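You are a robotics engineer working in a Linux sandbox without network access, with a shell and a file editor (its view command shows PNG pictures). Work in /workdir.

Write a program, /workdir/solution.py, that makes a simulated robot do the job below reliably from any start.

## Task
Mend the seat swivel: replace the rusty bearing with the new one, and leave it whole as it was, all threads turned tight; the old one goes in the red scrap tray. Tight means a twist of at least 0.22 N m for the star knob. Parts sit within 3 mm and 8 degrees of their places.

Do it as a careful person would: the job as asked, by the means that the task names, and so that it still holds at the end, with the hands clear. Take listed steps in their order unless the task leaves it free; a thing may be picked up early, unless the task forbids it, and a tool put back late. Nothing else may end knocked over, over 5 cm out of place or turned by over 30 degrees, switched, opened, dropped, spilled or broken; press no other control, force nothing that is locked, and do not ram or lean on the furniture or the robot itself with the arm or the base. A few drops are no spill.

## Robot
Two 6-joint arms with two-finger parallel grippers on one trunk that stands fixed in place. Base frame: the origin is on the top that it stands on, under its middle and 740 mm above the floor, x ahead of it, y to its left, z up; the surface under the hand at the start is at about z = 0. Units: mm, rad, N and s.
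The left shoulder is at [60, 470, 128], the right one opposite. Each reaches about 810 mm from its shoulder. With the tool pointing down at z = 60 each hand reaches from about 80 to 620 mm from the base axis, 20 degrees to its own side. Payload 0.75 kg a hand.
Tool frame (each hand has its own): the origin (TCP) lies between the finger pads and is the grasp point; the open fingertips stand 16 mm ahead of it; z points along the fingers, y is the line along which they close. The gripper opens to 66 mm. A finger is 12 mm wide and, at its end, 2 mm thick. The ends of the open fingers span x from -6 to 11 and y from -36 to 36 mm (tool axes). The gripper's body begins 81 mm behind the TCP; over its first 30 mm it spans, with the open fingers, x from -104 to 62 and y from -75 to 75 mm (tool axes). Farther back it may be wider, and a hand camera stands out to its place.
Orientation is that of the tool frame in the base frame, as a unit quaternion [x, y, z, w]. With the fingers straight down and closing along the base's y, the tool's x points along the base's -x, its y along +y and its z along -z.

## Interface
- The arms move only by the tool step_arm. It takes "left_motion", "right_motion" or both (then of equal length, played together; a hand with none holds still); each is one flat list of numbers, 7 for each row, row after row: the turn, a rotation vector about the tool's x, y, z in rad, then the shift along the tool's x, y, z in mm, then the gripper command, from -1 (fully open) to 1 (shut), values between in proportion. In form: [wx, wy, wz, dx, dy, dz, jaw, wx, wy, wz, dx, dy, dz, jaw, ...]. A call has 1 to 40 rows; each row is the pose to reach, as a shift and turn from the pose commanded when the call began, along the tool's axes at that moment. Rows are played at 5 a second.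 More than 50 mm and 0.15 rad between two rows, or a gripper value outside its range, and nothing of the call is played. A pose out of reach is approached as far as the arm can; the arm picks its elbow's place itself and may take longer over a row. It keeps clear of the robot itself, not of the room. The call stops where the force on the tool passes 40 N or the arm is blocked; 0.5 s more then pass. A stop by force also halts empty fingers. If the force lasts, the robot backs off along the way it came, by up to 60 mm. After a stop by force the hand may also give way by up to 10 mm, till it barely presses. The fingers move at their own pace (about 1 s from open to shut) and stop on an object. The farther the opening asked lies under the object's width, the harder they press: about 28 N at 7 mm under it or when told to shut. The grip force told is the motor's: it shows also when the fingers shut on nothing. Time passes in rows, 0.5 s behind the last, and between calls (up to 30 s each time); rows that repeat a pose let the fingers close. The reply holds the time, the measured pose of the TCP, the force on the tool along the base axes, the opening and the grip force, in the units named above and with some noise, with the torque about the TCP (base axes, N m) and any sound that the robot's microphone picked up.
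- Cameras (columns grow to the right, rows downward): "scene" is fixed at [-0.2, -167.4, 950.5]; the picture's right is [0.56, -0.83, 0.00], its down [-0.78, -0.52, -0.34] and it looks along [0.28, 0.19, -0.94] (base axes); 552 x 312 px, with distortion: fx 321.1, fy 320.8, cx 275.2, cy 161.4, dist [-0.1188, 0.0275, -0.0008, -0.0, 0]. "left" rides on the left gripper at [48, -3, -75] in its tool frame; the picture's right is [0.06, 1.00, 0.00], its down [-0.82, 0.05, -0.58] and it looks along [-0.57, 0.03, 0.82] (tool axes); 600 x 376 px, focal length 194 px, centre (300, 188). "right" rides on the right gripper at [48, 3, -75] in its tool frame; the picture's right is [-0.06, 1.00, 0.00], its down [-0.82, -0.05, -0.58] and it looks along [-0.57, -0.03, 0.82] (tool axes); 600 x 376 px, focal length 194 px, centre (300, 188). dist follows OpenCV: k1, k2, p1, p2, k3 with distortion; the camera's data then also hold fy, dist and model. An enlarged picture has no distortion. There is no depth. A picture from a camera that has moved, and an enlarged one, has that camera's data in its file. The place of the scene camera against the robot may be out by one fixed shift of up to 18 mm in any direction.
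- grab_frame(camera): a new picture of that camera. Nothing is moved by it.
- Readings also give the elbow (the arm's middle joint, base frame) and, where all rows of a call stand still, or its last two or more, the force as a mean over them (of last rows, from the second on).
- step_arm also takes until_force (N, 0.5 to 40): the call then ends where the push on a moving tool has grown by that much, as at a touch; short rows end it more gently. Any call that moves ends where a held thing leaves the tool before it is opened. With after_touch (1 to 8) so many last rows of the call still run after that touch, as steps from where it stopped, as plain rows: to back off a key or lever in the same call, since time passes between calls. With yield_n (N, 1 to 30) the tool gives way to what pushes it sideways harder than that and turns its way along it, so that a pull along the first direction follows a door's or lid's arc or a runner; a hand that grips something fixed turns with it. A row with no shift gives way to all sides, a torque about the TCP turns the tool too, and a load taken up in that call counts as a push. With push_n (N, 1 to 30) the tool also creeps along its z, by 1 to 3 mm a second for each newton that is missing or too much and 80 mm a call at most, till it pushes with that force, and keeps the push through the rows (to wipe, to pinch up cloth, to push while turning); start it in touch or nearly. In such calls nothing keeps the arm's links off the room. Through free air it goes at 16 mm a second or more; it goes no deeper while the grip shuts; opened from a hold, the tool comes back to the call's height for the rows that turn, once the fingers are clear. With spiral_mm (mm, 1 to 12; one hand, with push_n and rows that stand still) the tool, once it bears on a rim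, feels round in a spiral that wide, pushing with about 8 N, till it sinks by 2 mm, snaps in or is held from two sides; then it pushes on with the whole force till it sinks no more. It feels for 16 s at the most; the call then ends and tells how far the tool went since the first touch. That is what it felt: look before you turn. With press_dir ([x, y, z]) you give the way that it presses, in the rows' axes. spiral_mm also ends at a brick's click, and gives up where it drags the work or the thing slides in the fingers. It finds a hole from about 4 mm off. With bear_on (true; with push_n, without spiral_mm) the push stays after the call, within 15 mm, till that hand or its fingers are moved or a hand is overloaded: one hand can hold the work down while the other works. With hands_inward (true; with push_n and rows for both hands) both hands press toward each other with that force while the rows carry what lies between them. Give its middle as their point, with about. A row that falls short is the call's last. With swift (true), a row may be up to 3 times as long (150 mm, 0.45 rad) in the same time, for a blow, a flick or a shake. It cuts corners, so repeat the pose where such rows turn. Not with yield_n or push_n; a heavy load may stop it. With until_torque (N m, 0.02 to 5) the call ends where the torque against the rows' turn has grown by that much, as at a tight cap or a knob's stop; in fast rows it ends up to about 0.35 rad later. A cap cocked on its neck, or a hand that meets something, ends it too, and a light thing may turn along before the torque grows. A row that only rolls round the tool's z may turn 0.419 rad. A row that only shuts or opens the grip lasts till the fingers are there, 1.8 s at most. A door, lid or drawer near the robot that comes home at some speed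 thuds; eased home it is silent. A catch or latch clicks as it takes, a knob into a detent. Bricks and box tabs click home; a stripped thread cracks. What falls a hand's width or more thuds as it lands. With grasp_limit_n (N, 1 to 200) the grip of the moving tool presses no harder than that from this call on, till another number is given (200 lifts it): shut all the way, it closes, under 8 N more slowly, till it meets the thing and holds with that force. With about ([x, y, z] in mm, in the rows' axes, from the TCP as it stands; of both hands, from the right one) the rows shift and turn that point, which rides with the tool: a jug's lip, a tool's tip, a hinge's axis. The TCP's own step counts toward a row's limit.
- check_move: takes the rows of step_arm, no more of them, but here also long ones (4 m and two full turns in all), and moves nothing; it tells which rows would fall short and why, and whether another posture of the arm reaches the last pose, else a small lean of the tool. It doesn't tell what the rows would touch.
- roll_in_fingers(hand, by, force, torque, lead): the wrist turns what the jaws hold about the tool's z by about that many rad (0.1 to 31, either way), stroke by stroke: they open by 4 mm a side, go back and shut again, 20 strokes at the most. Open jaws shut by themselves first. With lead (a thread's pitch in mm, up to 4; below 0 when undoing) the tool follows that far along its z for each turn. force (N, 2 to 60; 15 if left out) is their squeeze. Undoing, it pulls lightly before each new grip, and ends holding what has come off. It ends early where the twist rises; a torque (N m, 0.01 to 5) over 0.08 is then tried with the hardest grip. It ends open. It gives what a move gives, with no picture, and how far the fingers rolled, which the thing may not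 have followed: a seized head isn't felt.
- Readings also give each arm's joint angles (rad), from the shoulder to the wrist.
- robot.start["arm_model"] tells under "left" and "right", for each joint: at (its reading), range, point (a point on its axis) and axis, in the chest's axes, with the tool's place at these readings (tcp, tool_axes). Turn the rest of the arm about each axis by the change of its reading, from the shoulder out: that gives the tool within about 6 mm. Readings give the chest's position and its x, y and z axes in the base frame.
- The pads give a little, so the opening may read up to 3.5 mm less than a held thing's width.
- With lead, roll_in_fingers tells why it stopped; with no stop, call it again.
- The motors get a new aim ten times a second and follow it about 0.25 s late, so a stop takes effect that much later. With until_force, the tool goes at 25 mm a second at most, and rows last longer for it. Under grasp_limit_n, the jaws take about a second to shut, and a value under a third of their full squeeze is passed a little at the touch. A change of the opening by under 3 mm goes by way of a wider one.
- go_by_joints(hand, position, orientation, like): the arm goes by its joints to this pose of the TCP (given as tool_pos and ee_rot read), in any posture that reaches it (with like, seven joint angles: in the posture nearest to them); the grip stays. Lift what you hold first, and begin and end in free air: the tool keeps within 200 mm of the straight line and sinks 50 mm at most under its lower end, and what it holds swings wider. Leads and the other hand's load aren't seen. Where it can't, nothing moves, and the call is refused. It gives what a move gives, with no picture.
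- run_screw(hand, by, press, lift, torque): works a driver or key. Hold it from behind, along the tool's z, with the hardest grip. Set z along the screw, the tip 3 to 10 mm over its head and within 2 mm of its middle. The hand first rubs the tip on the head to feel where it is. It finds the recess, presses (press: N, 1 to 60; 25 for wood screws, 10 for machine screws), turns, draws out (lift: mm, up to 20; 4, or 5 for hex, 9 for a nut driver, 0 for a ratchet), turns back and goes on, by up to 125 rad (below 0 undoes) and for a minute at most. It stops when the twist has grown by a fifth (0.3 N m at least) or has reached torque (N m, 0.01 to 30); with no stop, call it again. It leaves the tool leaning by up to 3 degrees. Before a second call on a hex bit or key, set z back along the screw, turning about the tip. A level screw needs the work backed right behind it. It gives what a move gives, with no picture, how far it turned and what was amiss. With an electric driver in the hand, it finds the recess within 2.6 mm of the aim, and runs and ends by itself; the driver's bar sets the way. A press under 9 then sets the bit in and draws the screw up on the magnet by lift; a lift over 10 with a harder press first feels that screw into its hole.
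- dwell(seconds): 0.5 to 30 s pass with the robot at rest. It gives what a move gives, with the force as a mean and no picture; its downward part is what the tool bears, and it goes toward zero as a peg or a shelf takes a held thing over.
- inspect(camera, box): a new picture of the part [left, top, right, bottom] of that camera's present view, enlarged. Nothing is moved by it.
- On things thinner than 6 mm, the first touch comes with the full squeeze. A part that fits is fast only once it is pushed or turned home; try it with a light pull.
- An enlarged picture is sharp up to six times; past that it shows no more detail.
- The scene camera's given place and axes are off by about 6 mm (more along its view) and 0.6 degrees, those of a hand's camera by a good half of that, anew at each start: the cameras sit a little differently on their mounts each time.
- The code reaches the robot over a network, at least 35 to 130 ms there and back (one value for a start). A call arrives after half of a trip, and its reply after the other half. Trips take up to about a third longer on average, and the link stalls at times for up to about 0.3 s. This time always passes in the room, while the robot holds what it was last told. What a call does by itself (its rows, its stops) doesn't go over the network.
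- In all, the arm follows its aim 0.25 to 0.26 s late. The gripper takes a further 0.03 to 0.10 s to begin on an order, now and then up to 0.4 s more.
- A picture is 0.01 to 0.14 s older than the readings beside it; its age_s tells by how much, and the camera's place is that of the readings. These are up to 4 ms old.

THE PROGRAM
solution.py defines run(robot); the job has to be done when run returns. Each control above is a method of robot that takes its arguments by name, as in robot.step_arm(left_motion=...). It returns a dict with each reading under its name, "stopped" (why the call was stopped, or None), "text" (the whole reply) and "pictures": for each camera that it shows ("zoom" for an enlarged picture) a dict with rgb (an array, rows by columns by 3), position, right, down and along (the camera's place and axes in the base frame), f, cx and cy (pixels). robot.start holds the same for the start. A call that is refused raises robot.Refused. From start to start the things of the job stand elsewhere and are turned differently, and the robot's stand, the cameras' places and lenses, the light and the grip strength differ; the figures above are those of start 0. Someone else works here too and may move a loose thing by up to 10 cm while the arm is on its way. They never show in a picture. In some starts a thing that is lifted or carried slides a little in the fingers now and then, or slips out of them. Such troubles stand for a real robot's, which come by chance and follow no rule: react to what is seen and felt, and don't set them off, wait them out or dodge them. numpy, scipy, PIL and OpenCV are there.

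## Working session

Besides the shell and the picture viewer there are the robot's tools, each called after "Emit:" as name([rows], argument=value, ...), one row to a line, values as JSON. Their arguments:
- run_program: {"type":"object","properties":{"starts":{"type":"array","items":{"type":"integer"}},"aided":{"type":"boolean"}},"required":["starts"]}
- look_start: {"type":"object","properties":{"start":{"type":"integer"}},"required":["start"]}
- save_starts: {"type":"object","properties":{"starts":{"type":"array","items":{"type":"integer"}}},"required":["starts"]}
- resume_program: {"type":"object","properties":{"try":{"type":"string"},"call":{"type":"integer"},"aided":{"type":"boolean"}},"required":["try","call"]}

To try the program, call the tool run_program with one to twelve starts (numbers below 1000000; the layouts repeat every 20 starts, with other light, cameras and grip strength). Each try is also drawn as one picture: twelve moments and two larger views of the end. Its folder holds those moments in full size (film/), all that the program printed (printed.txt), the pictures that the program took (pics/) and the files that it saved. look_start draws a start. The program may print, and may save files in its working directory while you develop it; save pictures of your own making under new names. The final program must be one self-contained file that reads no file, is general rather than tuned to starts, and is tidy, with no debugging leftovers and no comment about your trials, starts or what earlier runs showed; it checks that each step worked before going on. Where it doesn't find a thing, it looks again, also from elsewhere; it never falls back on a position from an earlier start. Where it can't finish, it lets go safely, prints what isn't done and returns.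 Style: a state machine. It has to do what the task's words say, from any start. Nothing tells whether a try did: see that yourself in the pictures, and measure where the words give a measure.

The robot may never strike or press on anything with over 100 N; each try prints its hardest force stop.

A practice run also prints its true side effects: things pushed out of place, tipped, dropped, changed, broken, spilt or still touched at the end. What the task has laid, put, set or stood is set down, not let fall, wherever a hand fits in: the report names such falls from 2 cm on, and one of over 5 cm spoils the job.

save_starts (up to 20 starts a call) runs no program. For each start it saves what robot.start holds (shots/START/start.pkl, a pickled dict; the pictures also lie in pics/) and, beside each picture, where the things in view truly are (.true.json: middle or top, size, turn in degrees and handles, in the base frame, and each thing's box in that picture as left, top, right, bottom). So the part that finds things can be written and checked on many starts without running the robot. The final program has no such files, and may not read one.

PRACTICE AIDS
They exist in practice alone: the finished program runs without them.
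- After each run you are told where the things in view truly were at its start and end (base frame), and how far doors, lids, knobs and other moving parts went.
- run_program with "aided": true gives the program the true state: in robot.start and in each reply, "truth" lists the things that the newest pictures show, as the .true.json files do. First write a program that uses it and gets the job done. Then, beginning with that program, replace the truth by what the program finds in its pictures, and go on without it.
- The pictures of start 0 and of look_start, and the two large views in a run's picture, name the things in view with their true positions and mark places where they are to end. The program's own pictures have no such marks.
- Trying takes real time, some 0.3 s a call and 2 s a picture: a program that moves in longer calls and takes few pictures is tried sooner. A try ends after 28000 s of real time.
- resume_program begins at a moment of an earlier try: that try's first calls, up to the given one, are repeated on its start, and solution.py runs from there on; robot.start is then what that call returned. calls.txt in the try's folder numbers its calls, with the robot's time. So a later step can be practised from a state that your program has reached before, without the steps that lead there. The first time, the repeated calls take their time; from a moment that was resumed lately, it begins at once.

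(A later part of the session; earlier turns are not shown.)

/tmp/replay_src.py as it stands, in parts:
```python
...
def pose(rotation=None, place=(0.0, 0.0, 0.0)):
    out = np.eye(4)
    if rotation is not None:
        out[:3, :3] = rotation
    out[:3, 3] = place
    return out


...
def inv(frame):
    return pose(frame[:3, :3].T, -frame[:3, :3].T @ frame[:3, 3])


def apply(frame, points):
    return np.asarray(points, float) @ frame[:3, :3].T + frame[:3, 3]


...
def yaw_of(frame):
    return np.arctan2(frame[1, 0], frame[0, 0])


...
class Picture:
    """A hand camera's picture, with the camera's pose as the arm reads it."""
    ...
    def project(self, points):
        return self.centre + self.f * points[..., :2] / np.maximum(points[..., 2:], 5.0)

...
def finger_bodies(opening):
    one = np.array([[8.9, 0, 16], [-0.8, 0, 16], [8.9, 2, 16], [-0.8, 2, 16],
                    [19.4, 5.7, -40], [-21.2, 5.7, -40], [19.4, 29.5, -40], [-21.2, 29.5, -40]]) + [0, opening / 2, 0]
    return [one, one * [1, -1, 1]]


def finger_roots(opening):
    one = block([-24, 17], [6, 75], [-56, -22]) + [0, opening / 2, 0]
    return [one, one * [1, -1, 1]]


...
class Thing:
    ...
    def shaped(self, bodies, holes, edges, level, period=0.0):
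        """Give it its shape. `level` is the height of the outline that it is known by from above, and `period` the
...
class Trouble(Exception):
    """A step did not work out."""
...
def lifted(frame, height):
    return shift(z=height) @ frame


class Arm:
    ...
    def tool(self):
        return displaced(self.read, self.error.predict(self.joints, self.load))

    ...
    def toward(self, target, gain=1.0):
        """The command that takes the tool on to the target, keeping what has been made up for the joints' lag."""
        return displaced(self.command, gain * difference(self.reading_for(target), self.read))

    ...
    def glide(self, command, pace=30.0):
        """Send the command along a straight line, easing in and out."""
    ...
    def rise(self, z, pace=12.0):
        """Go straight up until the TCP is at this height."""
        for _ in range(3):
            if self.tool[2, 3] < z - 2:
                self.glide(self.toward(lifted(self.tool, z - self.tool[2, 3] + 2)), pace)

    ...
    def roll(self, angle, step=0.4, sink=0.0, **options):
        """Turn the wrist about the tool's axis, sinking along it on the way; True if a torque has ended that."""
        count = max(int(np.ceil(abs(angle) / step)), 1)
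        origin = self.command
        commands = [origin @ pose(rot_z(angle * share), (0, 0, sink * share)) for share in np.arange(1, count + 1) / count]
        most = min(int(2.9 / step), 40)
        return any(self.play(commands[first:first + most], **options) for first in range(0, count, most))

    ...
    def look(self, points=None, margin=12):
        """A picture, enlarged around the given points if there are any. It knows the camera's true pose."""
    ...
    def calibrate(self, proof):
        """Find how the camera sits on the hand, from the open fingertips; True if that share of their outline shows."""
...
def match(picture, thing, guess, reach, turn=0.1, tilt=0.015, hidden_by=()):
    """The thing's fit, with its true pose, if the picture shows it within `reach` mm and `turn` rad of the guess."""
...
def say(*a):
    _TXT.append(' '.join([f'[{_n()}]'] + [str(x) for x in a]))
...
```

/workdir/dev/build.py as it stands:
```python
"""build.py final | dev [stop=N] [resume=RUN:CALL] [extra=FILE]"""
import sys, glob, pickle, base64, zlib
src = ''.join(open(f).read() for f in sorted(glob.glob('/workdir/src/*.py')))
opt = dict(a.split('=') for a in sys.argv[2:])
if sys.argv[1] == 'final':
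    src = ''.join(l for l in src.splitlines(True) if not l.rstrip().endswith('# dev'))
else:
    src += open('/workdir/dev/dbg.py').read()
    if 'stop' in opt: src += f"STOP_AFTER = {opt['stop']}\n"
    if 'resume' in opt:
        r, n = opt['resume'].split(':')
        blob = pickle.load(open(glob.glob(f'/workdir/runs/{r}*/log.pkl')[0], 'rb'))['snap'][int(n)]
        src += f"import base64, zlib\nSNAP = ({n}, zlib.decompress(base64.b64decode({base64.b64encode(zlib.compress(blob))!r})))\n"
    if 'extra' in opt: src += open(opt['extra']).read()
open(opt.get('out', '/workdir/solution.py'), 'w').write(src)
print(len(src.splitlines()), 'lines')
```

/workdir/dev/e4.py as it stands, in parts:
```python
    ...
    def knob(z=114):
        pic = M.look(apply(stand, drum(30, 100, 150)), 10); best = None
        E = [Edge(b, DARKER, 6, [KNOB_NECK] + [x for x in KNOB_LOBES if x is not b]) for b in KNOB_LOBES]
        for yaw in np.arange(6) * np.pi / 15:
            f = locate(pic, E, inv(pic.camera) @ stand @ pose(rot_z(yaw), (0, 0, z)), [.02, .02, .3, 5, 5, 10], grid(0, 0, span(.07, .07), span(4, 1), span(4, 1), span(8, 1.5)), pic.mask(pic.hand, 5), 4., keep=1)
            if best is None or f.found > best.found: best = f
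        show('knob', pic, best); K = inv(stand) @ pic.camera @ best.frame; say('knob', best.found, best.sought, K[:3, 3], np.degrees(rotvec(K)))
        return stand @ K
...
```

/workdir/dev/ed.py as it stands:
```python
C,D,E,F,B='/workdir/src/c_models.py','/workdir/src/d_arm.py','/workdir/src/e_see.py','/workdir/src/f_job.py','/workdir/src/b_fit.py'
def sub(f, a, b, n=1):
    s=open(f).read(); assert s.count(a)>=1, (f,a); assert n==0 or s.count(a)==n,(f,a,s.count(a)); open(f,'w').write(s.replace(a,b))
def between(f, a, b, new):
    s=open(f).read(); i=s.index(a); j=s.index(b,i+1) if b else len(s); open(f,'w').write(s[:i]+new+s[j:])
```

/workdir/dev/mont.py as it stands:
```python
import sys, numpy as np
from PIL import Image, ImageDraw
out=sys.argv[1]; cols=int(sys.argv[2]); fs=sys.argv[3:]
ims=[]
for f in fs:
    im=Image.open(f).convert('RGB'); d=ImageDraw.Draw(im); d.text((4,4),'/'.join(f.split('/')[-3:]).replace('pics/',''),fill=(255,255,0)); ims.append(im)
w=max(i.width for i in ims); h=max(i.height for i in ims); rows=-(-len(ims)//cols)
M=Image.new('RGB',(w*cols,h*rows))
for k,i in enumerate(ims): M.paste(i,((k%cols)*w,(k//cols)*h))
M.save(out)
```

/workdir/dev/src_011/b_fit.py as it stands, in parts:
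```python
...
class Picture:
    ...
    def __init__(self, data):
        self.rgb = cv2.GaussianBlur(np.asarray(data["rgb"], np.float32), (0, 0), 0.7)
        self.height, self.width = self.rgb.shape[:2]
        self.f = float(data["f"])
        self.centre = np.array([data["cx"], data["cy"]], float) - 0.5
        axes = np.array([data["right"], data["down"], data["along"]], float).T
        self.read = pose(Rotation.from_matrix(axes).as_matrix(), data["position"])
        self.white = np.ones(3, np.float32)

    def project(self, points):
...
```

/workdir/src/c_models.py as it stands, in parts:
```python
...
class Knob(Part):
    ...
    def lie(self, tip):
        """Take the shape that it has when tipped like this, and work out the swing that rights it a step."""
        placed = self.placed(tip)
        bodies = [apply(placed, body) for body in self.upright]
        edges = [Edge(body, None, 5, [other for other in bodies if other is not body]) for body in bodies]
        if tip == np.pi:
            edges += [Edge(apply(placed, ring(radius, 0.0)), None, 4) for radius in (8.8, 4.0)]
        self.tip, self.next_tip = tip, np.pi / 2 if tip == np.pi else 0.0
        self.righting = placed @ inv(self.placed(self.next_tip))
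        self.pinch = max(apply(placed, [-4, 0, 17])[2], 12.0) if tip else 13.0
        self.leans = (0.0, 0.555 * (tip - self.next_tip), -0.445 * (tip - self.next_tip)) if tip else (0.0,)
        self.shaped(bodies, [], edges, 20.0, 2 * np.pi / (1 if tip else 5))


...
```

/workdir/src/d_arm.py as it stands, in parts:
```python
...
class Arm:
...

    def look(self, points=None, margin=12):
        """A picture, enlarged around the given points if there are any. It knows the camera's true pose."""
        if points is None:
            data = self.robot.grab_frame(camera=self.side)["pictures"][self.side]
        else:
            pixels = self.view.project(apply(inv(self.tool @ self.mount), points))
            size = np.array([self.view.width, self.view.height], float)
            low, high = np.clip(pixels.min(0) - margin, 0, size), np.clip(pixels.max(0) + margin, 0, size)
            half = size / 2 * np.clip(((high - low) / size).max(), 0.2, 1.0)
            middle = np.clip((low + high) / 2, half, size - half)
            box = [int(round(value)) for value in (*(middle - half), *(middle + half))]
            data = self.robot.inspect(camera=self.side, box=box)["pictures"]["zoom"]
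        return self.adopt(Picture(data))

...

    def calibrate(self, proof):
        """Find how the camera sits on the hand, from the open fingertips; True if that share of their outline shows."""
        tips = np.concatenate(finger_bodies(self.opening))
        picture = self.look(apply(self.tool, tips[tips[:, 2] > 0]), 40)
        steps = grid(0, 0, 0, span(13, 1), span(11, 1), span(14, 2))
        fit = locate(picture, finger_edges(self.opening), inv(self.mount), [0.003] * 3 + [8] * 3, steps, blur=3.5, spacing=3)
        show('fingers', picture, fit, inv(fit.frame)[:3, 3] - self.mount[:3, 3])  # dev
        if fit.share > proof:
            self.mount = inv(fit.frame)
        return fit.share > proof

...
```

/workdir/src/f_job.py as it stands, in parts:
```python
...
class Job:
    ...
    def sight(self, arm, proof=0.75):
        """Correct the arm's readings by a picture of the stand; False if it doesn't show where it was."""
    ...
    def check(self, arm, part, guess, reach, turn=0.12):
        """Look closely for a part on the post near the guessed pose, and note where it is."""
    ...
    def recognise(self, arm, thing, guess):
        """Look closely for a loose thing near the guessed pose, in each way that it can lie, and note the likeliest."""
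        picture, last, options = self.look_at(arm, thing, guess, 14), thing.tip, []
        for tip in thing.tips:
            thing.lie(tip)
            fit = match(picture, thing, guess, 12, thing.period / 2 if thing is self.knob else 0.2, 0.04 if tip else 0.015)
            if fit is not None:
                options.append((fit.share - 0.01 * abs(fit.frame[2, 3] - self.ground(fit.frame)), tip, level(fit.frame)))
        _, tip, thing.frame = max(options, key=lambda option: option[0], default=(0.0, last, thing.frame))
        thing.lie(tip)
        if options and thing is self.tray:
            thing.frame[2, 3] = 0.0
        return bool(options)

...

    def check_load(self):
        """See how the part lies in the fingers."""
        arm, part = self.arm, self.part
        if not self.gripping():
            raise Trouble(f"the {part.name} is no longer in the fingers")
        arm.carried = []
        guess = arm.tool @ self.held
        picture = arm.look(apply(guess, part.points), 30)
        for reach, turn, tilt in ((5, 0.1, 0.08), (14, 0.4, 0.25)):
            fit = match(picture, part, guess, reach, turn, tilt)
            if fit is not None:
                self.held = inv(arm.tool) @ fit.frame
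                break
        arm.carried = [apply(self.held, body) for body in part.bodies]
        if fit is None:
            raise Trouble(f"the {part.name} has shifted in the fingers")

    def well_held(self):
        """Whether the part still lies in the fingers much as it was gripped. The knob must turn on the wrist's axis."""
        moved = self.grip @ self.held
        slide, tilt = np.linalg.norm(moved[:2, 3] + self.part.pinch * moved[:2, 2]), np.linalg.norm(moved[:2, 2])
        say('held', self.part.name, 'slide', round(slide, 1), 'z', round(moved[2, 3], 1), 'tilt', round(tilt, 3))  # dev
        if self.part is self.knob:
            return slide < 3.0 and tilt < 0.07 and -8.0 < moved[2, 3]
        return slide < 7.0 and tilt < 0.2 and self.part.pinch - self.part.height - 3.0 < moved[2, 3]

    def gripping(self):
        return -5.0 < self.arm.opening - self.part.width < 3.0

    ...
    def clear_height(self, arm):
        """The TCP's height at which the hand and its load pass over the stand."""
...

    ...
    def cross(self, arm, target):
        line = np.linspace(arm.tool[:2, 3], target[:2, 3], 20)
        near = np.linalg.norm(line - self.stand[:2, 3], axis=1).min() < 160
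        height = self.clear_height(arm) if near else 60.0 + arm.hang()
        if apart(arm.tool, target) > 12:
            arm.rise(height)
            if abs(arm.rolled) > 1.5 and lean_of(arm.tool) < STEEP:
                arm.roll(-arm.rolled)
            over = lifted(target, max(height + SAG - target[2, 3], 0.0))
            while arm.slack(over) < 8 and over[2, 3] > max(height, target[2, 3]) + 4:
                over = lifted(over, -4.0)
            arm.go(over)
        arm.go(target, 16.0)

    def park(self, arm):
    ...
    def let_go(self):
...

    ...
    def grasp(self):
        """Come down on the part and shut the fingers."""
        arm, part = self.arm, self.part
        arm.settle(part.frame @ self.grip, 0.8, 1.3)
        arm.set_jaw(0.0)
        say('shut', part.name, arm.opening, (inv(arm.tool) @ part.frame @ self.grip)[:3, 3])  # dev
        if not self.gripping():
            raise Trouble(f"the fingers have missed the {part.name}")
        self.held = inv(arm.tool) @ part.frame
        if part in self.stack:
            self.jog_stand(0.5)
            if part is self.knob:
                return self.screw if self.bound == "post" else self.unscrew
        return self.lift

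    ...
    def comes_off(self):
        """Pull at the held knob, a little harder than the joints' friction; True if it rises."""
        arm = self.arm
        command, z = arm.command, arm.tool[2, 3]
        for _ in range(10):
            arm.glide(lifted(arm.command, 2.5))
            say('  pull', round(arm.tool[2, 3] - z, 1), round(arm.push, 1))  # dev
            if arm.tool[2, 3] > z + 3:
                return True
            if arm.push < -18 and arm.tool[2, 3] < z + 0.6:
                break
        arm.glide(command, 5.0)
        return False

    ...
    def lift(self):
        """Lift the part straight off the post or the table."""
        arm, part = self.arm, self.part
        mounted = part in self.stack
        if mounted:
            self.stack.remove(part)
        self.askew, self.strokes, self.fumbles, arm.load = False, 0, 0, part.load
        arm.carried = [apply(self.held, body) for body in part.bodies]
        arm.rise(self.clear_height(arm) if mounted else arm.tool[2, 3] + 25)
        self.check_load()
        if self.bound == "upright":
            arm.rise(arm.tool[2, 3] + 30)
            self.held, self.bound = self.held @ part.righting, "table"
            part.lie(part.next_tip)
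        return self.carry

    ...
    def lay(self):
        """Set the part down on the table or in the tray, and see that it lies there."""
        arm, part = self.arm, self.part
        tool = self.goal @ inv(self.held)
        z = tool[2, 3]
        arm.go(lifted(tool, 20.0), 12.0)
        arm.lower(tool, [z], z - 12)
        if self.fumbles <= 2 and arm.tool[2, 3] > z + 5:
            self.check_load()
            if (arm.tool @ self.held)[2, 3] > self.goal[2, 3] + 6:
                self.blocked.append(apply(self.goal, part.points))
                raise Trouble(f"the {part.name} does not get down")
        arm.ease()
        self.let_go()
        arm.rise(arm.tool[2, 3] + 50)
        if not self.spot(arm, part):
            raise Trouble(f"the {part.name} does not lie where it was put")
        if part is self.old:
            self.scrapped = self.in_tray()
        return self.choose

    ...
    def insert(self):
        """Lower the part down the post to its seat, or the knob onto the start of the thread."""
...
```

```bash
cd /workdir && grep -v "tip.* .*=0\.[0-6]" runs/013_start12/say.txt | cut -c1-175 | sed -n 1,135p
```

```text
[400] STATE take_stock star knob post right t 0
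[401]   see star knob 62/205=0.30 z 6.6 tint [-0.   -0.08] off [-8.81  8.13  6.61] [  0.06   0.28 -22.52]
[401]   see star knob tip1.6 198/225=0.88 z 3.7 tint [-0.   -0.08] off [-10.72   9.59   3.69] [ -1.71  -3.15 151.37]
[401] STATE choose star knob post right t 0
[401] plan star knob upright strain 38.5 right (np.float64(0.7), np.float64(1.42))
[401] STATE approach star knob upright right t 0
[404]   see star knob 73/240=0.30 z -7.5 tint [ 0.01 -0.06] off [  1.25   1.09 -11.23] [  0.26   0.03 -11.11]
[404]   see star knob tip1.6 196/253=0.77 z 1.0 tint [-0.02 -0.07] off [-0.07  0.14 -2.71] [ 0.62  2.16 -0.19]
[406]   see star knob 69/239=0.29 z -9.1 tint [ 0.01 -0.06] off [ 1.08  2.3  -9.13] [-0.    0.06 -6.02]
[406]   see star knob tip1.6 215/271=0.79 z 5.6 tint [-0.01 -0.07] off [0.24 1.46 5.6 ] [2.   3.68 5.05]
[408]   see star knob 73/250=0.29 z 8.3 tint [ 0.01 -0.04] off [5.49 4.29 2.73] [-0.14  0.    5.7 ]
[410]   see star knob 75/266=0.28 z -6.3 tint [ 0.01 -0.05] off [ 0.56 -2.38 -6.25] [-0.09 -0.12 16.92]
[410]   see star knob tip1.6 196/248=0.79 z 5.9 tint [ 0.   -0.08] off [ 1.3  -0.14  5.88] [-0.95  0.42  5.63]
[410] STATE grasp star knob upright right t 588.8
[414] settle 3 [ 0.16 -0.1  -0.19] [-0.27  0.09 -0.18] push -1.2
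[415] shut star knob 39.7 [ 0.43 -0.04 -0.  ]
[415] STATE lift star knob upright right t 615.1
[418]   see star knob tip1.6 163/167=0.98 z 30.4 tint [-0.   -0.08] off [-0.55 -0.03 -2.68] [-0.08  0.31 -0.42]
[419] STATE carry star knob table right t 619.8
[419] aim star knob table 24.5 [ 130. -240.    0.]
[422]   see star knob 159/169=0.94 z 87.5 tint [ 0.09 -0.02] off [ 0.44  0.03 -0.07] [0.09 0.06 0.  ]
[422] STATE lay star knob table right t 624.7
[424]   lower 11.3 [-0.32  0.55] push 5.6 -0.1 [1.4 0.1 2.6]
[425]   lower 3.9 [0.49 0.14] push 3.1 0.1 [0.1 0.7 2.9]
[426]   lower 1.3 [0.6 0.4] push 4.8 1.9 [ 0.7 -0.2  4.8]
[427]   lower 1.1 [0.73 0.46] push 26.0 10.8 [ 5.5 -1.7 13.7]
[428]   eased 24.9 [4.7 1.6 3.1] 27.2
[432]   see star knob 207/219=0.95 z 2.7 tint [-0.01 -0.07] off [-0.49  0.42  1.53] [ 0.3  -0.42 -0.33]
[432] STATE choose star knob table right t 637.9
[432] plan star knob post strain 14.7 right (np.float64(0.0), np.float64(0.29))
[432] STATE approach star knob post right t 637.9
[434]   see star knob 192/201=0.96 z 5.7 tint [ 0.01 -0.07] off [3.71 1.21 3.02] [0.88 0.4  0.06]
[434]   see star knob tip3.1 213/298=0.71 z 18.0 tint [ 0.01 -0.07] off [ 2.58 -2.75 15.28] [   0.78    1.7  -107.87]
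[436]   see star knob 198/201=0.99 z 4.6 tint [ 0.02 -0.06] off [-0.31 -0.31 -1.1 ] [ 0.68  0.59 -0.  ]
[436] STATE grasp star knob post right t 659.3
[438] settle 1 [ 0.23  0.06 -0.28] [-0.77  0.56  0.56] push 3.7
[439] shut star knob 39.7 [ 0.36 -0.67 -0.78]
[439] STATE lift star knob post right t 671.8
[442]   see star knob 168/171=0.98 z 30.5 tint [ 0.05 -0.01] off [ 0.68 -0.34 -0.74] [ 0.97  1.03 -0.46]
[442] STATE carry star knob post right t 674.5
[442] held star knob slide 0.5 z 0.0 tilt 0.024
[442] aim star knob post 13.8 [346.15 -19.29 109.5 ]
[446]   see star knob 161/170=0.95 z 122.2 tint [ 0.04 -0.02] off [-0.58  0.62 -0.8 ] [  2.09  -0.7  -12.06]
[446] STATE line_up star knob post right t 682.2
[447]   >> step_arm {} stopped in row 7 (right hand): the held thing left the tool; the commanded pose is now the measured one | stopped in row 7 (right hand): the held thing 
[447] PRINT Setback: the arm was stopped
[447] STATE recover star knob post right t 684.9
[449] STATE take_stock star knob post right t 688.1
[453]   see stand 208/222=0.94
[453] sight right innov [ 0.07  0.27 -1.43] [-0.71  0.29  0.02] left [0.06 0.04 0.02] J6 0.0
[454]   see star knob 213/230=0.93 z 118.4 tint [-0.01 -0.08] off [0.17 0.18 5.87] [ -0.12  -0.89 -36.24]
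[454] STATE choose star knob post right t 692.9
[454] plan star knob post strain 40.1 right (np.float64(0.0), np.float64(0.54))
[454] STATE approach star knob post right t 692.9
[457]   see stand 243/250=0.97
[457] sight right innov [ 0.12 -0.37 -0.69] [-0.57  0.2   0.33] left [-0.67 -0.09  0.08] J6 -0.56
[458]   see star knob 246/267=0.92 z 117.9 tint [ 0.04 -0.02] off [ 0.46 -0.18 -0.45] [ 0.23 -0.08 -0.41]
[458] STATE wind star knob post right t 697.2
[460]   see stand 239/245=0.98
[460] sight right innov [0.9  0.3  0.04] [-0.28 -0.18 -0.7 ] left [ 0.28 -0.62 -0.08] J6 -1.81
[461]   see star knob 258/281=0.92 z 118.0 tint [ 0.03 -0.02] off [-0.64  0.25  0.09] [ 0.42  0.08 -0.05]
[461] knob [  0.35  -0.07 118.02] -127.7247664843322
[461] STATE grasp star knob post right t 700.3
[464] settle 2 [ 0.27 -0.05  0.4 ] [ 0.09 -0.27  1.25] push 10.0
[465] shut star knob 39.7 [-0.27  0.45  1.48]
[465] STATE screw star knob post right t 708.2
[468] stroke 141.5 5.0 0.03
[469]   eased -14.2 [ -5.9 -10.4  -8.8] 141.7
[470]   pull 0.7 -17.6
[471]   pull 1.0 -21.2
[472]   pull 1.5 -22.4
[473]   pull 2.1 -25.5
[474]   pull 2.2 -12.3
[475]   pull 2.5 -31.2
[476]   pull 2.6 -40.2
[477]   pull 3.4 -42.3
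[477] PRINT Setback: the thread has not caught
[477] STATE recover star knob post right t 724.0
[477] STATE carry star knob post right t 724.0
[477] held star knob slide 0.6 z -1.5 tilt 0.007
[477] aim star knob post 24.9 [346.15 -19.29 109.5 ]
[478]   >> step_arm {} stopped in row 14 (right hand): the force on the tool passed its limit at 40 N (the readings are from after the stop); the commanded pose is now the mea
[478] PRINT Setback: the arm was stopped
[478] STATE recover star knob post right t 727.3
[481] STATE carry star knob post right t 730.4
[481] held star knob slide 0.6 z -1.5 tilt 0.007
[481] aim star knob post 24.7 [346.15 -19.29 109.5 ]
[483]   see star knob 168/174=0.97 z 117.4 tint [ 0.03 -0.03] off [-0.4   0.2  -3.47] [-1.69 -0.45  1.23]
[483] STATE line_up star knob post right t 733.9
[485]   see stand 225/230=0.98
[485] sight right innov [ 0.06  0.3  -3.41] [5.31 3.49 0.98] left [0.62 0.26 0.04] J6 -2.8
[492] settle 7 [ 0.09 -0.26  0.12] [-0.17 -0.01  2.28] push 6.7
[493]   see star knob 167/177=0.94 z 128.4 tint [ 0.03 -0.01] off [-1.17  2.66  0.06] [1.56 2.73 6.27]
[494]   see stand 200/204=0.98
[494] sight right innov [-0.    0.27 -0.33] [ 0.21  0.06 -1.22] left [ 0.24  0.08 -0.54] J6 -2.86
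[497] settle 2 [-0.09  0.19 -0.06] [ 0.23 -0.3  -0.57] push 5.1
[498]   see star knob 166/175=0.95 z 125.4 tint [0.04 0.01] off [ 0.06  0.01 -0.  ] [ 0.06 -0.09  0.07]
[499]   see stand 229/234=0.98
[499] sight right innov [-0.03  0.19 -0.13] [ 0.1   0.01 -0.54] left [ 0.1   0.03 -0.29] J6 -2.75
[499] held star knob slide 2.8 z -5.0 tilt 0.033
[499] STATE insert star knob post right t 756.6
[500]   lower 4.1 [ 0.39 -0.72] push 18.6 6.0 [ 9.1 14.9  9.5]
[501]   lower 0.7 [0.95 0.68] push 18.2 5.3 [ 9.6 15.5  8.8]
[502]   lower 0.6 [0.96 0.6 ] push 18.5 6.7 [ 9.1 13.2 10.2]
[503]   lower 0.5 [0.99 0.59] push 18.8 7.0 [ 8.1 13.2 10.5]
[503] inserted star knob over rest 0.6 [0.99 0.59]
[503] STATE screw star knob post right t 761.4
[507] stroke 143.4 7.5 0.04
[508]   eased -6.5 [-4.3 -6.7 -2.7] 143.4
[509]   pull 0.1 -13.9
[510]   pull 0.1 -14.0
[511]   pull 0.2 -16.9
[512]   pull 0.2 -20.1
[514] STATE wind star knob post right t 777.6
[517]   see stand 263/272=0.97
[517] sight right innov [ 0.14  0.04 -0.2 ] [ 0.37  0.   -0.31] left [ 0.08 -0.17 -0.05] J6 -2.35
[518]   see star knob 263/293=0.90 z 116.6 tint [ 0.02 -0.03] off [2.25 1.89 1.12] [ 0.16 -0.18  2.57]
[518] knob [  0.5    0.38 116.57] -24.3717904782601
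[518] STATE grasp star knob post right t 781.5
[520] settle 2 [0.08 0.14 0.2 ] [ 0.55  0.52 -0.13] push 8.4
[521] shut star knob 39.5 [-0.28  0.26 -2.61]
[521] STATE screw star knob post right t 787.9
[523] stroke 136.2 0.7 0.06
[524] STATE wind star knob post right t 795.3
[527]   see stand 262/269=0.97
[527] sight right innov [ 0.11 -0.2  -0.32] [ 0.41  0.   -0.07] left [-0.2  -0.15 -0.03] J6 -2.21
[528]   see star knob 251/283=0.89 z 115.5 tint [ 0.03 -0.01] off [ 1.65 -0.69 -0.3 ] [-0.16 -0.08  0.08]
[528] knob [  0.41   0.06 115.53] 37.3029086066992
[528] STATE grasp star knob post right t 799.1
[533] settle 5 [-0.06 -0.09 -0.11] [0.06 0.12 0.45] push 6.8
[534] shut star knob 39.5 [ 0.12  0.75 -2.04]
[534] STATE screw star knob post right t 812.1
[536] stroke 135.8 -8.3 0.03
[537] STATE wind star knob post right t 819.2
[540]   see stand 258/266=0.97
```

View /workdir/runs/013_start12/film.png

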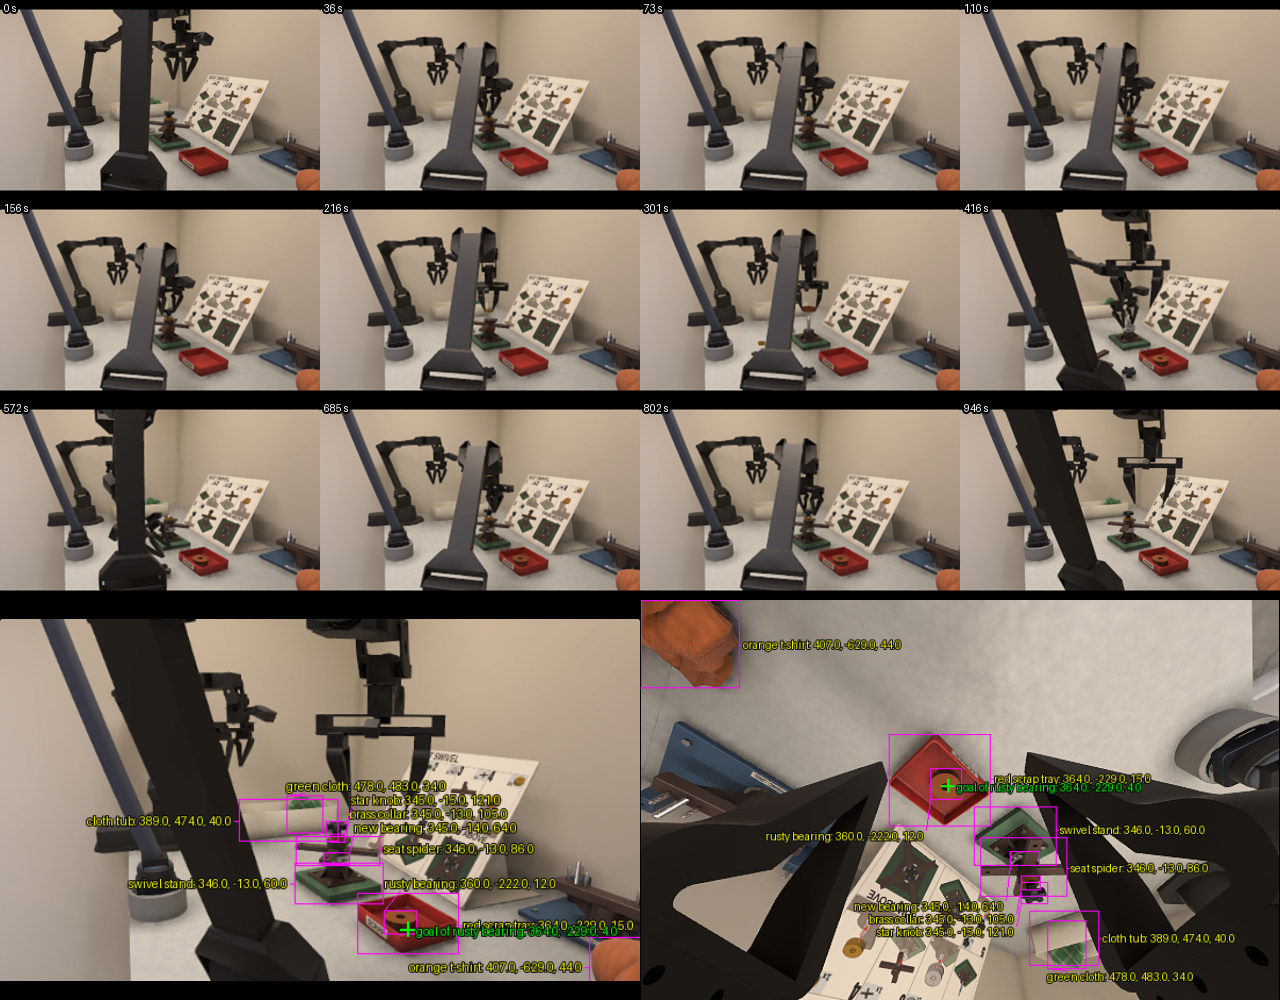

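```bash
cd /workdir && python dev/mont.py v/m.png 2 runs/013_start12/f0404*tip1.6* runs/013_start12/f0410*tip1.6* runs/013_start12/f0422* runs/013_start12/f0434*tip3.1*; tail -42 runs/013_start12/say.txt | cut -c1-130
```

```text
[566] shut star knob 39.5 [ 0.04 -0.05 -1.73]
[566] STATE screw star knob post right t 870.7
[568] stroke 133.4 -4.0 0.07
[569] STATE wind star knob post right t 878.2
[572]   see stand 252/261=0.97
[572] sight right innov [-0.07 -0.04 -0.17] [-0.07  0.03  0.09] left [-0.07  0.11  0.07] J6 -2.22
[573]   see star knob 256/286=0.90 z 111.5 tint [ 0.04 -0.01] off [ 1.31  0.79 -0.7 ] [ 0.08 -0.18 -0.33]
[573] knob [  0.59  -0.03 111.45] -34.99711224776962
[573] STATE grasp star knob post right t 882.0
[575] settle 2 [ 0.08 -0.24 -0.08] [ 0.51 -0.11  0.18] push 7.5
[576] shut star knob 39.7 [-0.44  0.06  0.08]
[576] STATE screw star knob post right t 888.9
[578] stroke 133.6 5.6 0.06
[579] STATE wind star knob post right t 907.6
[582]   see stand 256/263=0.97
[582] sight right innov [ 0.   -0.07 -0.  ] [-0.03  0.27 -0.15] left [-0.1   0.01 -0.12] J6 -2.23
[583]   see star knob 256/290=0.88 z 111.1 tint [ 0.04 -0.01] off [ 1.44 -0.95  0.51] [-0.11 -0.24  0.07]
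[583] knob [  0.75   0.18 111.05] 37.75268197972601
[583] STATE grasp star knob post right t 911.5
[587] settle 4 [-0.14 -0.03 -0.02] [ 0.03 -0.05 -1.56] push 7.0
[588] shut star knob 39.5 [ 0.01  0.36 -1.85]
[588] STATE screw star knob post right t 922.0
[589]   >> step_arm {'until_torque': 0.15} stopped in row 31 (right hand): the torque grew by the amount asked; the commanded pose
[589] STATE tighten star knob post right t 930.4
[589]   tighten -0.194 -0.178 0.0
[590]   tighten -0.197 0.093 0.034
[591]   tighten -0.178 0.276 0.044
[592]   tighten -0.152 0.254 0.05
[593]   tighten -0.131 0.283 0.056
[594]   tighten -0.101 0.317 0.057
[595]   tighten -0.077 0.345 0.062
[596] STATE choose star knob post right t 936.8
[596] STATE review star knob post right t 936.8
[600]   see stand 201/206=0.98
[600] sight right innov [-0.19  0.19 -0.57] [3.15 2.37 0.02] left [0.67 0.58 0.04] J6 -0.11
[601]   see star knob 220/235=0.94 z 111.1 tint [-0.01 -0.09] off [-0.89  3.41  0.52] [-0.7  -0.56 -0.73]
[601] final star knob [ -0.18  -0.56 111.09] -85.96282815542378
[602]   see spider 318/332=0.96 z 71.7 tint [0.17 0.07] off [0.27 0.21 0.01] [-0.64  0.43 -0.79]
[602] final spider [ 0.83  0.81 71.65] -0.9427091502698202
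[602] STATE finish star knob post right t 940.6
[604] PRINT left to do: []
[604] PRINT real 424 cpu 74 sim 945.8 pics 43
```

View /workdir/v/m.png

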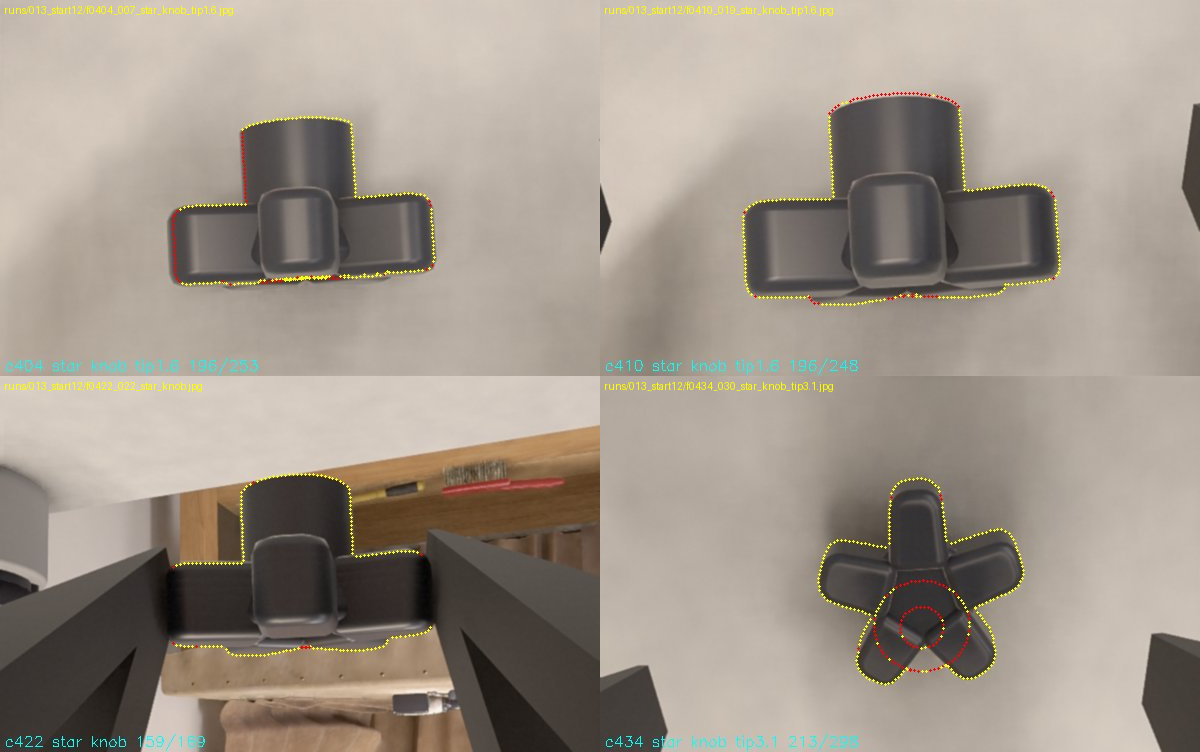

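```bash
cd /workdir && python - <<'E'
import sys; sys.path.insert(0,'dev')
from ed import *
sub(C,"        self.shaped(bodies, [], edges, 20.0,","        self.proof = 0.7 if tip else 0.78\n        self.shaped(bodies, [], edges, 20.0,")
sub(F,"0.04 if tip else 0.015","0.06 if tip else 0.015")
sub(F,"        arm.go(target, 16.0)\n","        arm.glide(arm.toward(target), 16.0)\n")
sub(F,"        arm.go(lifted(tool, 20.0), 12.0)\n","        arm.glide(arm.toward(lifted(tool, 16.0)), 12.0)\n")
sub(F,'''            arm.glide(lifted(arm.command, 2.5))
            say('  pull', round(arm.tool[2, 3] - z, 1), round(arm.push, 1))  # dev
            if arm.tool[2, 3] > z + 3:
                return True
            if arm.push < -18 and arm.tool[2, 3] < z + 0.6:
                break
''','''            before = arm.tool[2, 3]
            arm.glide(lifted(arm.command, 2.5))
            say('  pull', round(arm.tool[2, 3] - z, 1), round(arm.push, 1))  # dev
            if arm.push < (-18 if arm.tool[2, 3] < before + 0.6 else -24):
                break
            if arm.tool[2, 3] > z + 3:
                return True
''')
sub(F,'''        self.held = inv(arm.tool) @ part.frame
        if part in self.stack:
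            self.jog''','''        self.hold(part.frame)
        if part in self.stack:
            self.jog''')
sub(F,'''        arm.carried = [apply(self.held, body) for body in part.bodies]
        arm.rise(self.clear_height(arm) if mounted''','''        arm.rise(self.clear_height(arm) if mounted''')
between(F,'    def check_load(','    def well_held(','''    def hold(self, frame):
        """Note that the part in the fingers is at this pose."""
        self.held = inv(self.arm.tool) @ frame
        self.arm.carried = [apply(self.held, body) for body in self.part.bodies]

    def check_load(self):
        """See how the part lies in the fingers."""
        arm, part = self.arm, self.part
        if not self.gripping():
            raise Trouble(f"the {part.name} is no longer in the fingers")
        guess = arm.tool @ self.held
        picture = arm.look(apply(guess, part.points), 30, load=False)
        for reach, turn, tilt in ((5, 0.1, 0.08), (14, 0.4, 0.25)):
            fit = match(picture, part, guess, reach, turn, tilt)
            if fit is not None:
                return self.hold(fit.frame)
        raise Trouble(f"the {part.name} has shifted in the fingers")

''')
between(D,'    def look(self','    def calibrate(','''    def look(self, points=None, margin=12, load=True):
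        """A picture, enlarged around the given points if there are any. It knows the camera's true pose, and what the
        fingers and (with `load`) the thing in them hide."""
        if points is None:
            data = self.robot.grab_frame(camera=self.side)["pictures"][self.side]
        else:
            pixels = self.view.project(apply(inv(self.tool @ self.mount), points))
            size = np.array([self.view.width, self.view.height], float)
            low, high = np.clip(pixels.min(0) - margin, 0, size), np.clip(pixels.max(0) + margin, 0, size)
            half = size / 2 * np.clip(((high - low) / size).max(), 0.2, 1.0)
            middle = np.clip((low + high) / 2, half, size - half)
            box = [int(round(value)) for value in (*(middle - half), *(middle + half))]
            data = self.robot.inspect(camera=self.side, box=box)["pictures"]["zoom"]
        picture = Picture(data)
        picture.white, picture.camera = self.white, self.tool @ self.mount
        bodies = finger_bodies(self.opening) + finger_roots(self.opening) + self.carried * load
        picture.hand = [apply(inv(self.mount), body) for body in bodies]
        return picture

''')
sub(B,"        self.white = np.ones(3, np.float32)\n","        self.white, self.camera, self.hand = np.ones(3, np.float32), self.read, []\n")
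E
cat > /tmp/x_strip.py <<'E'
def HOOK(job, name):
    def go():
        arm = job.arm
        for k in range(60):
            arm.roll(0.04)
            say('curve', round(arm.rolled, 3), round(arm.twist, 3), round(arm.opening, 1), round(arm.push,1))
            if arm.twist > 1.3: break
        job.let_go(); arm.rise(170)
        job.sight(arm); job.check(arm, job.knob, job.knob.frame, 4, 0.6)
        say('knob', (inv(job.stand) @ job.knob.frame)[:3, 3], np.degrees(yaw_of(job.knob.frame)))
    return go
E
python dev/build.py dev stop=3 resume=013_start12:589 extra=/tmp/x_strip.py
```

```text
1730 lines
```

Emit:
resume_program(try="013_start12", call=189)

```text
start 12: the program ran to its end; ended at 337 s after 65 calls; force stops 0; side effects: none; picture: runs/014_start12/film.png
truly, at the start (base frame, mm): new bearing middle [326.0, 144.0, 8.0], turned -174.0 degrees; seat spider middle [349.0, -11.0, 86.0], turned -90.0 degrees; brass collar middle [349.0, -11.0, 105.0], turned -90.0 degrees; star knob middle [349.0, -12.0, 121.0], turned -90.0 degrees; rusty bearing middle [349.0, -11.0, 64.0], turned -90.0 degrees; scrap top [364.0, -230.0, 4.0], turned -88.0 degrees; red scrap tray middle [364.0, -230.0, 15.0], turned -88.0 degrees; swivel stand middle [349.0, -11.0, 60.0], turned -90.0 degrees; leaflet middle [614.0, -15.0, 133.0], turned -95.0 degrees
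truly, at the end (base frame, mm): new bearing middle [326.0, 144.0, 8.0], turned -174.0 degrees; seat spider middle [162.0, -114.0, 14.0], turned 134.0 degrees; star knob middle [230.0, -256.0, 12.0], turned -120.0 degrees; rusty bearing middle [350.0, -11.0, 64.0], turned -90.0 degrees; scrap top [364.0, -230.0, 4.0], turned -88.0 degrees; yellow duster middle [278.0, 478.0, 25.0], its own corners [[383.0, 517.0, 5.0], [330.0, 433.0, 29.0], [223.0, 416.0, 39.0], [223.0, 545.0, 61.0]], 21% lying open; swivel stand middle [349.0, -11.0, 60.0], turned -90.0 degrees; red scrap tray middle [364.0, -230.0, 15.0], turned -88.0 degrees; cloth tub middle [389.0, 474.0, 40.0], turned -90.0 degrees; green cloth middle [478.0, 483.0, 34.0], its own corners [[509.0, 480.0, 5.0], [454.0, 398.0, 7.0], [545.0, 405.0, 53.0], [494.0, 580.0, 62.0]], 26% lying open
[654] left to do: ['the star knob is not tight']
[654] real 43 cpu 2 sim 336.6 pics 2
```

```bash
cd /workdir && wc -l runs/013_start12/calls.txt; sed -n '1,2p;187,191p;587,591p' runs/013_start12/calls.txt; ls -d runs/014*; cut -c1-200 runs/014*/say.txt | head -80
```

```text
604 runs/013_start12/calls.txt
1 0.1 s inspect
2 3.0 s step_arm
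187 274.9 s step_arm
188 276.0 s step_arm
189 278.2 s step_arm
190 280.3 s step_arm
191 281.3 s step_arm
587 920.5 s step_arm
588 922.0 s step_arm
589 930.4 s step_arm
590 931.3 s step_arm
591 932.1 s step_arm
runs/014_start12
[589] STATE go star knob post right t 0
[590] curve 0.012 -0.012 39.5 0.1
[591] curve 0.044 0.072 39.5 -0.3
[592] curve 0.079 0.062 39.5 1.9
[593] curve 0.12 0.089 39.5 -0.0
[594] curve 0.152 0.164 39.5 3.1
[595] curve 0.199 0.066 39.5 1.2
[596] curve 0.234 0.11 39.5 3.0
[597] curve 0.269 0.126 39.5 -0.0
[598] curve 0.312 0.159 39.5 4.8
[599] curve 0.354 0.129 39.7 -0.2
[600] curve 0.372 0.362 39.7 2.2
[601] curve 0.424 0.202 39.7 6.8
[602] curve 0.468 0.196 39.7 3.3
[603] curve 0.485 0.366 39.7 2.1
[604] curve 0.543 0.201 39.5 7.4
[605] curve 0.569 0.383 39.5 6.8
[606] curve 0.62 0.283 39.5 4.6
[607] curve 0.649 0.403 39.5 6.3
[608] curve 0.689 0.37 39.4 4.9
[609] curve 0.738 0.2 39.0 10.4
[610] curve 0.766 0.434 38.9 5.9
[611] curve 0.799 0.347 38.9 6.9
[612] curve 0.838 0.418 38.9 8.7
[613] curve 0.887 0.282 38.9 4.7
[614] curve 0.923 0.34 39.0 5.4
[615] curve 0.969 0.338 39.0 11.5
[616] curve 0.995 0.521 39.0 5.3
[617] curve 1.045 0.461 39.0 11.1
[618] curve 1.08 0.572 39.0 10.1
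[619] curve 1.117 0.549 39.0 10.6
[620] curve 1.155 0.428 39.2 11.3
[621] curve 1.196 0.526 39.2 10.2
[622] curve 1.236 0.554 39.2 12.5
[623] curve 1.292 0.346 39.2 9.1
[624] curve 1.326 0.35 39.4 10.1
[625] curve 1.363 0.433 39.4 4.6
[626] curve 1.415 0.228 39.4 4.7
[627] curve 1.44 0.426 39.4 5.4
[628] curve 1.497 0.24 39.4 4.6
[629] curve 1.529 0.311 39.4 9.2
[630] curve 1.588 0.223 39.4 3.3
[631] curve 1.613 0.249 39.4 6.1
[632] curve 1.649 0.416 39.4 8.1
[633] curve 1.705 0.279 39.4 0.0
[634] curve 1.733 0.319 39.4 8.2
[635] curve 1.77 0.27 39.4 0.3
[636] curve 1.808 0.413 39.4 8.4
[637] curve 1.848 0.337 39.4 13.6
[638] curve 1.906 0.214 39.4 6.9
[639] curve 1.958 0.154 39.2 9.4
[640] curve 1.979 0.248 39.2 8.6
[641] curve 2.023 0.213 39.2 8.6
[642] curve 2.07 0.177 39.2 7.5
[643] curve 2.128 0.025 39.0 6.3
[644] curve 2.154 0.081 39.0 1.5
[645] curve 2.189 0.117 39.0 3.2
[646] curve 2.232 0.152 39.0 5.1
[647] curve 2.274 0.091 38.9 2.7
[648] curve 2.318 0.106 38.9 1.9
[649] curve 2.356 0.029 38.7 1.9
[653]   see stand 275/291=0.95
[653] SURPRISE 17.080594503325138 2.9235704169616987
[653] sight right innov [0.16 0.55 4.36] [  5.49 -16.18   4.  ] left [0.11 0.06 0.39] J6 2.37
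[654]   see star knob 48/202=0.24 z 1.9 tint [0.13 0.05] off [-4.08  2.73 -6.43] [-0.12  0.12  3.51]
[654] knob [-190.21  -85.63    8.32] 149.07864645383333
[654] PRINT left to do: ['the star knob is not tight']
[654] PRINT real 43 cpu 2 sim 336.6 pics 2
```

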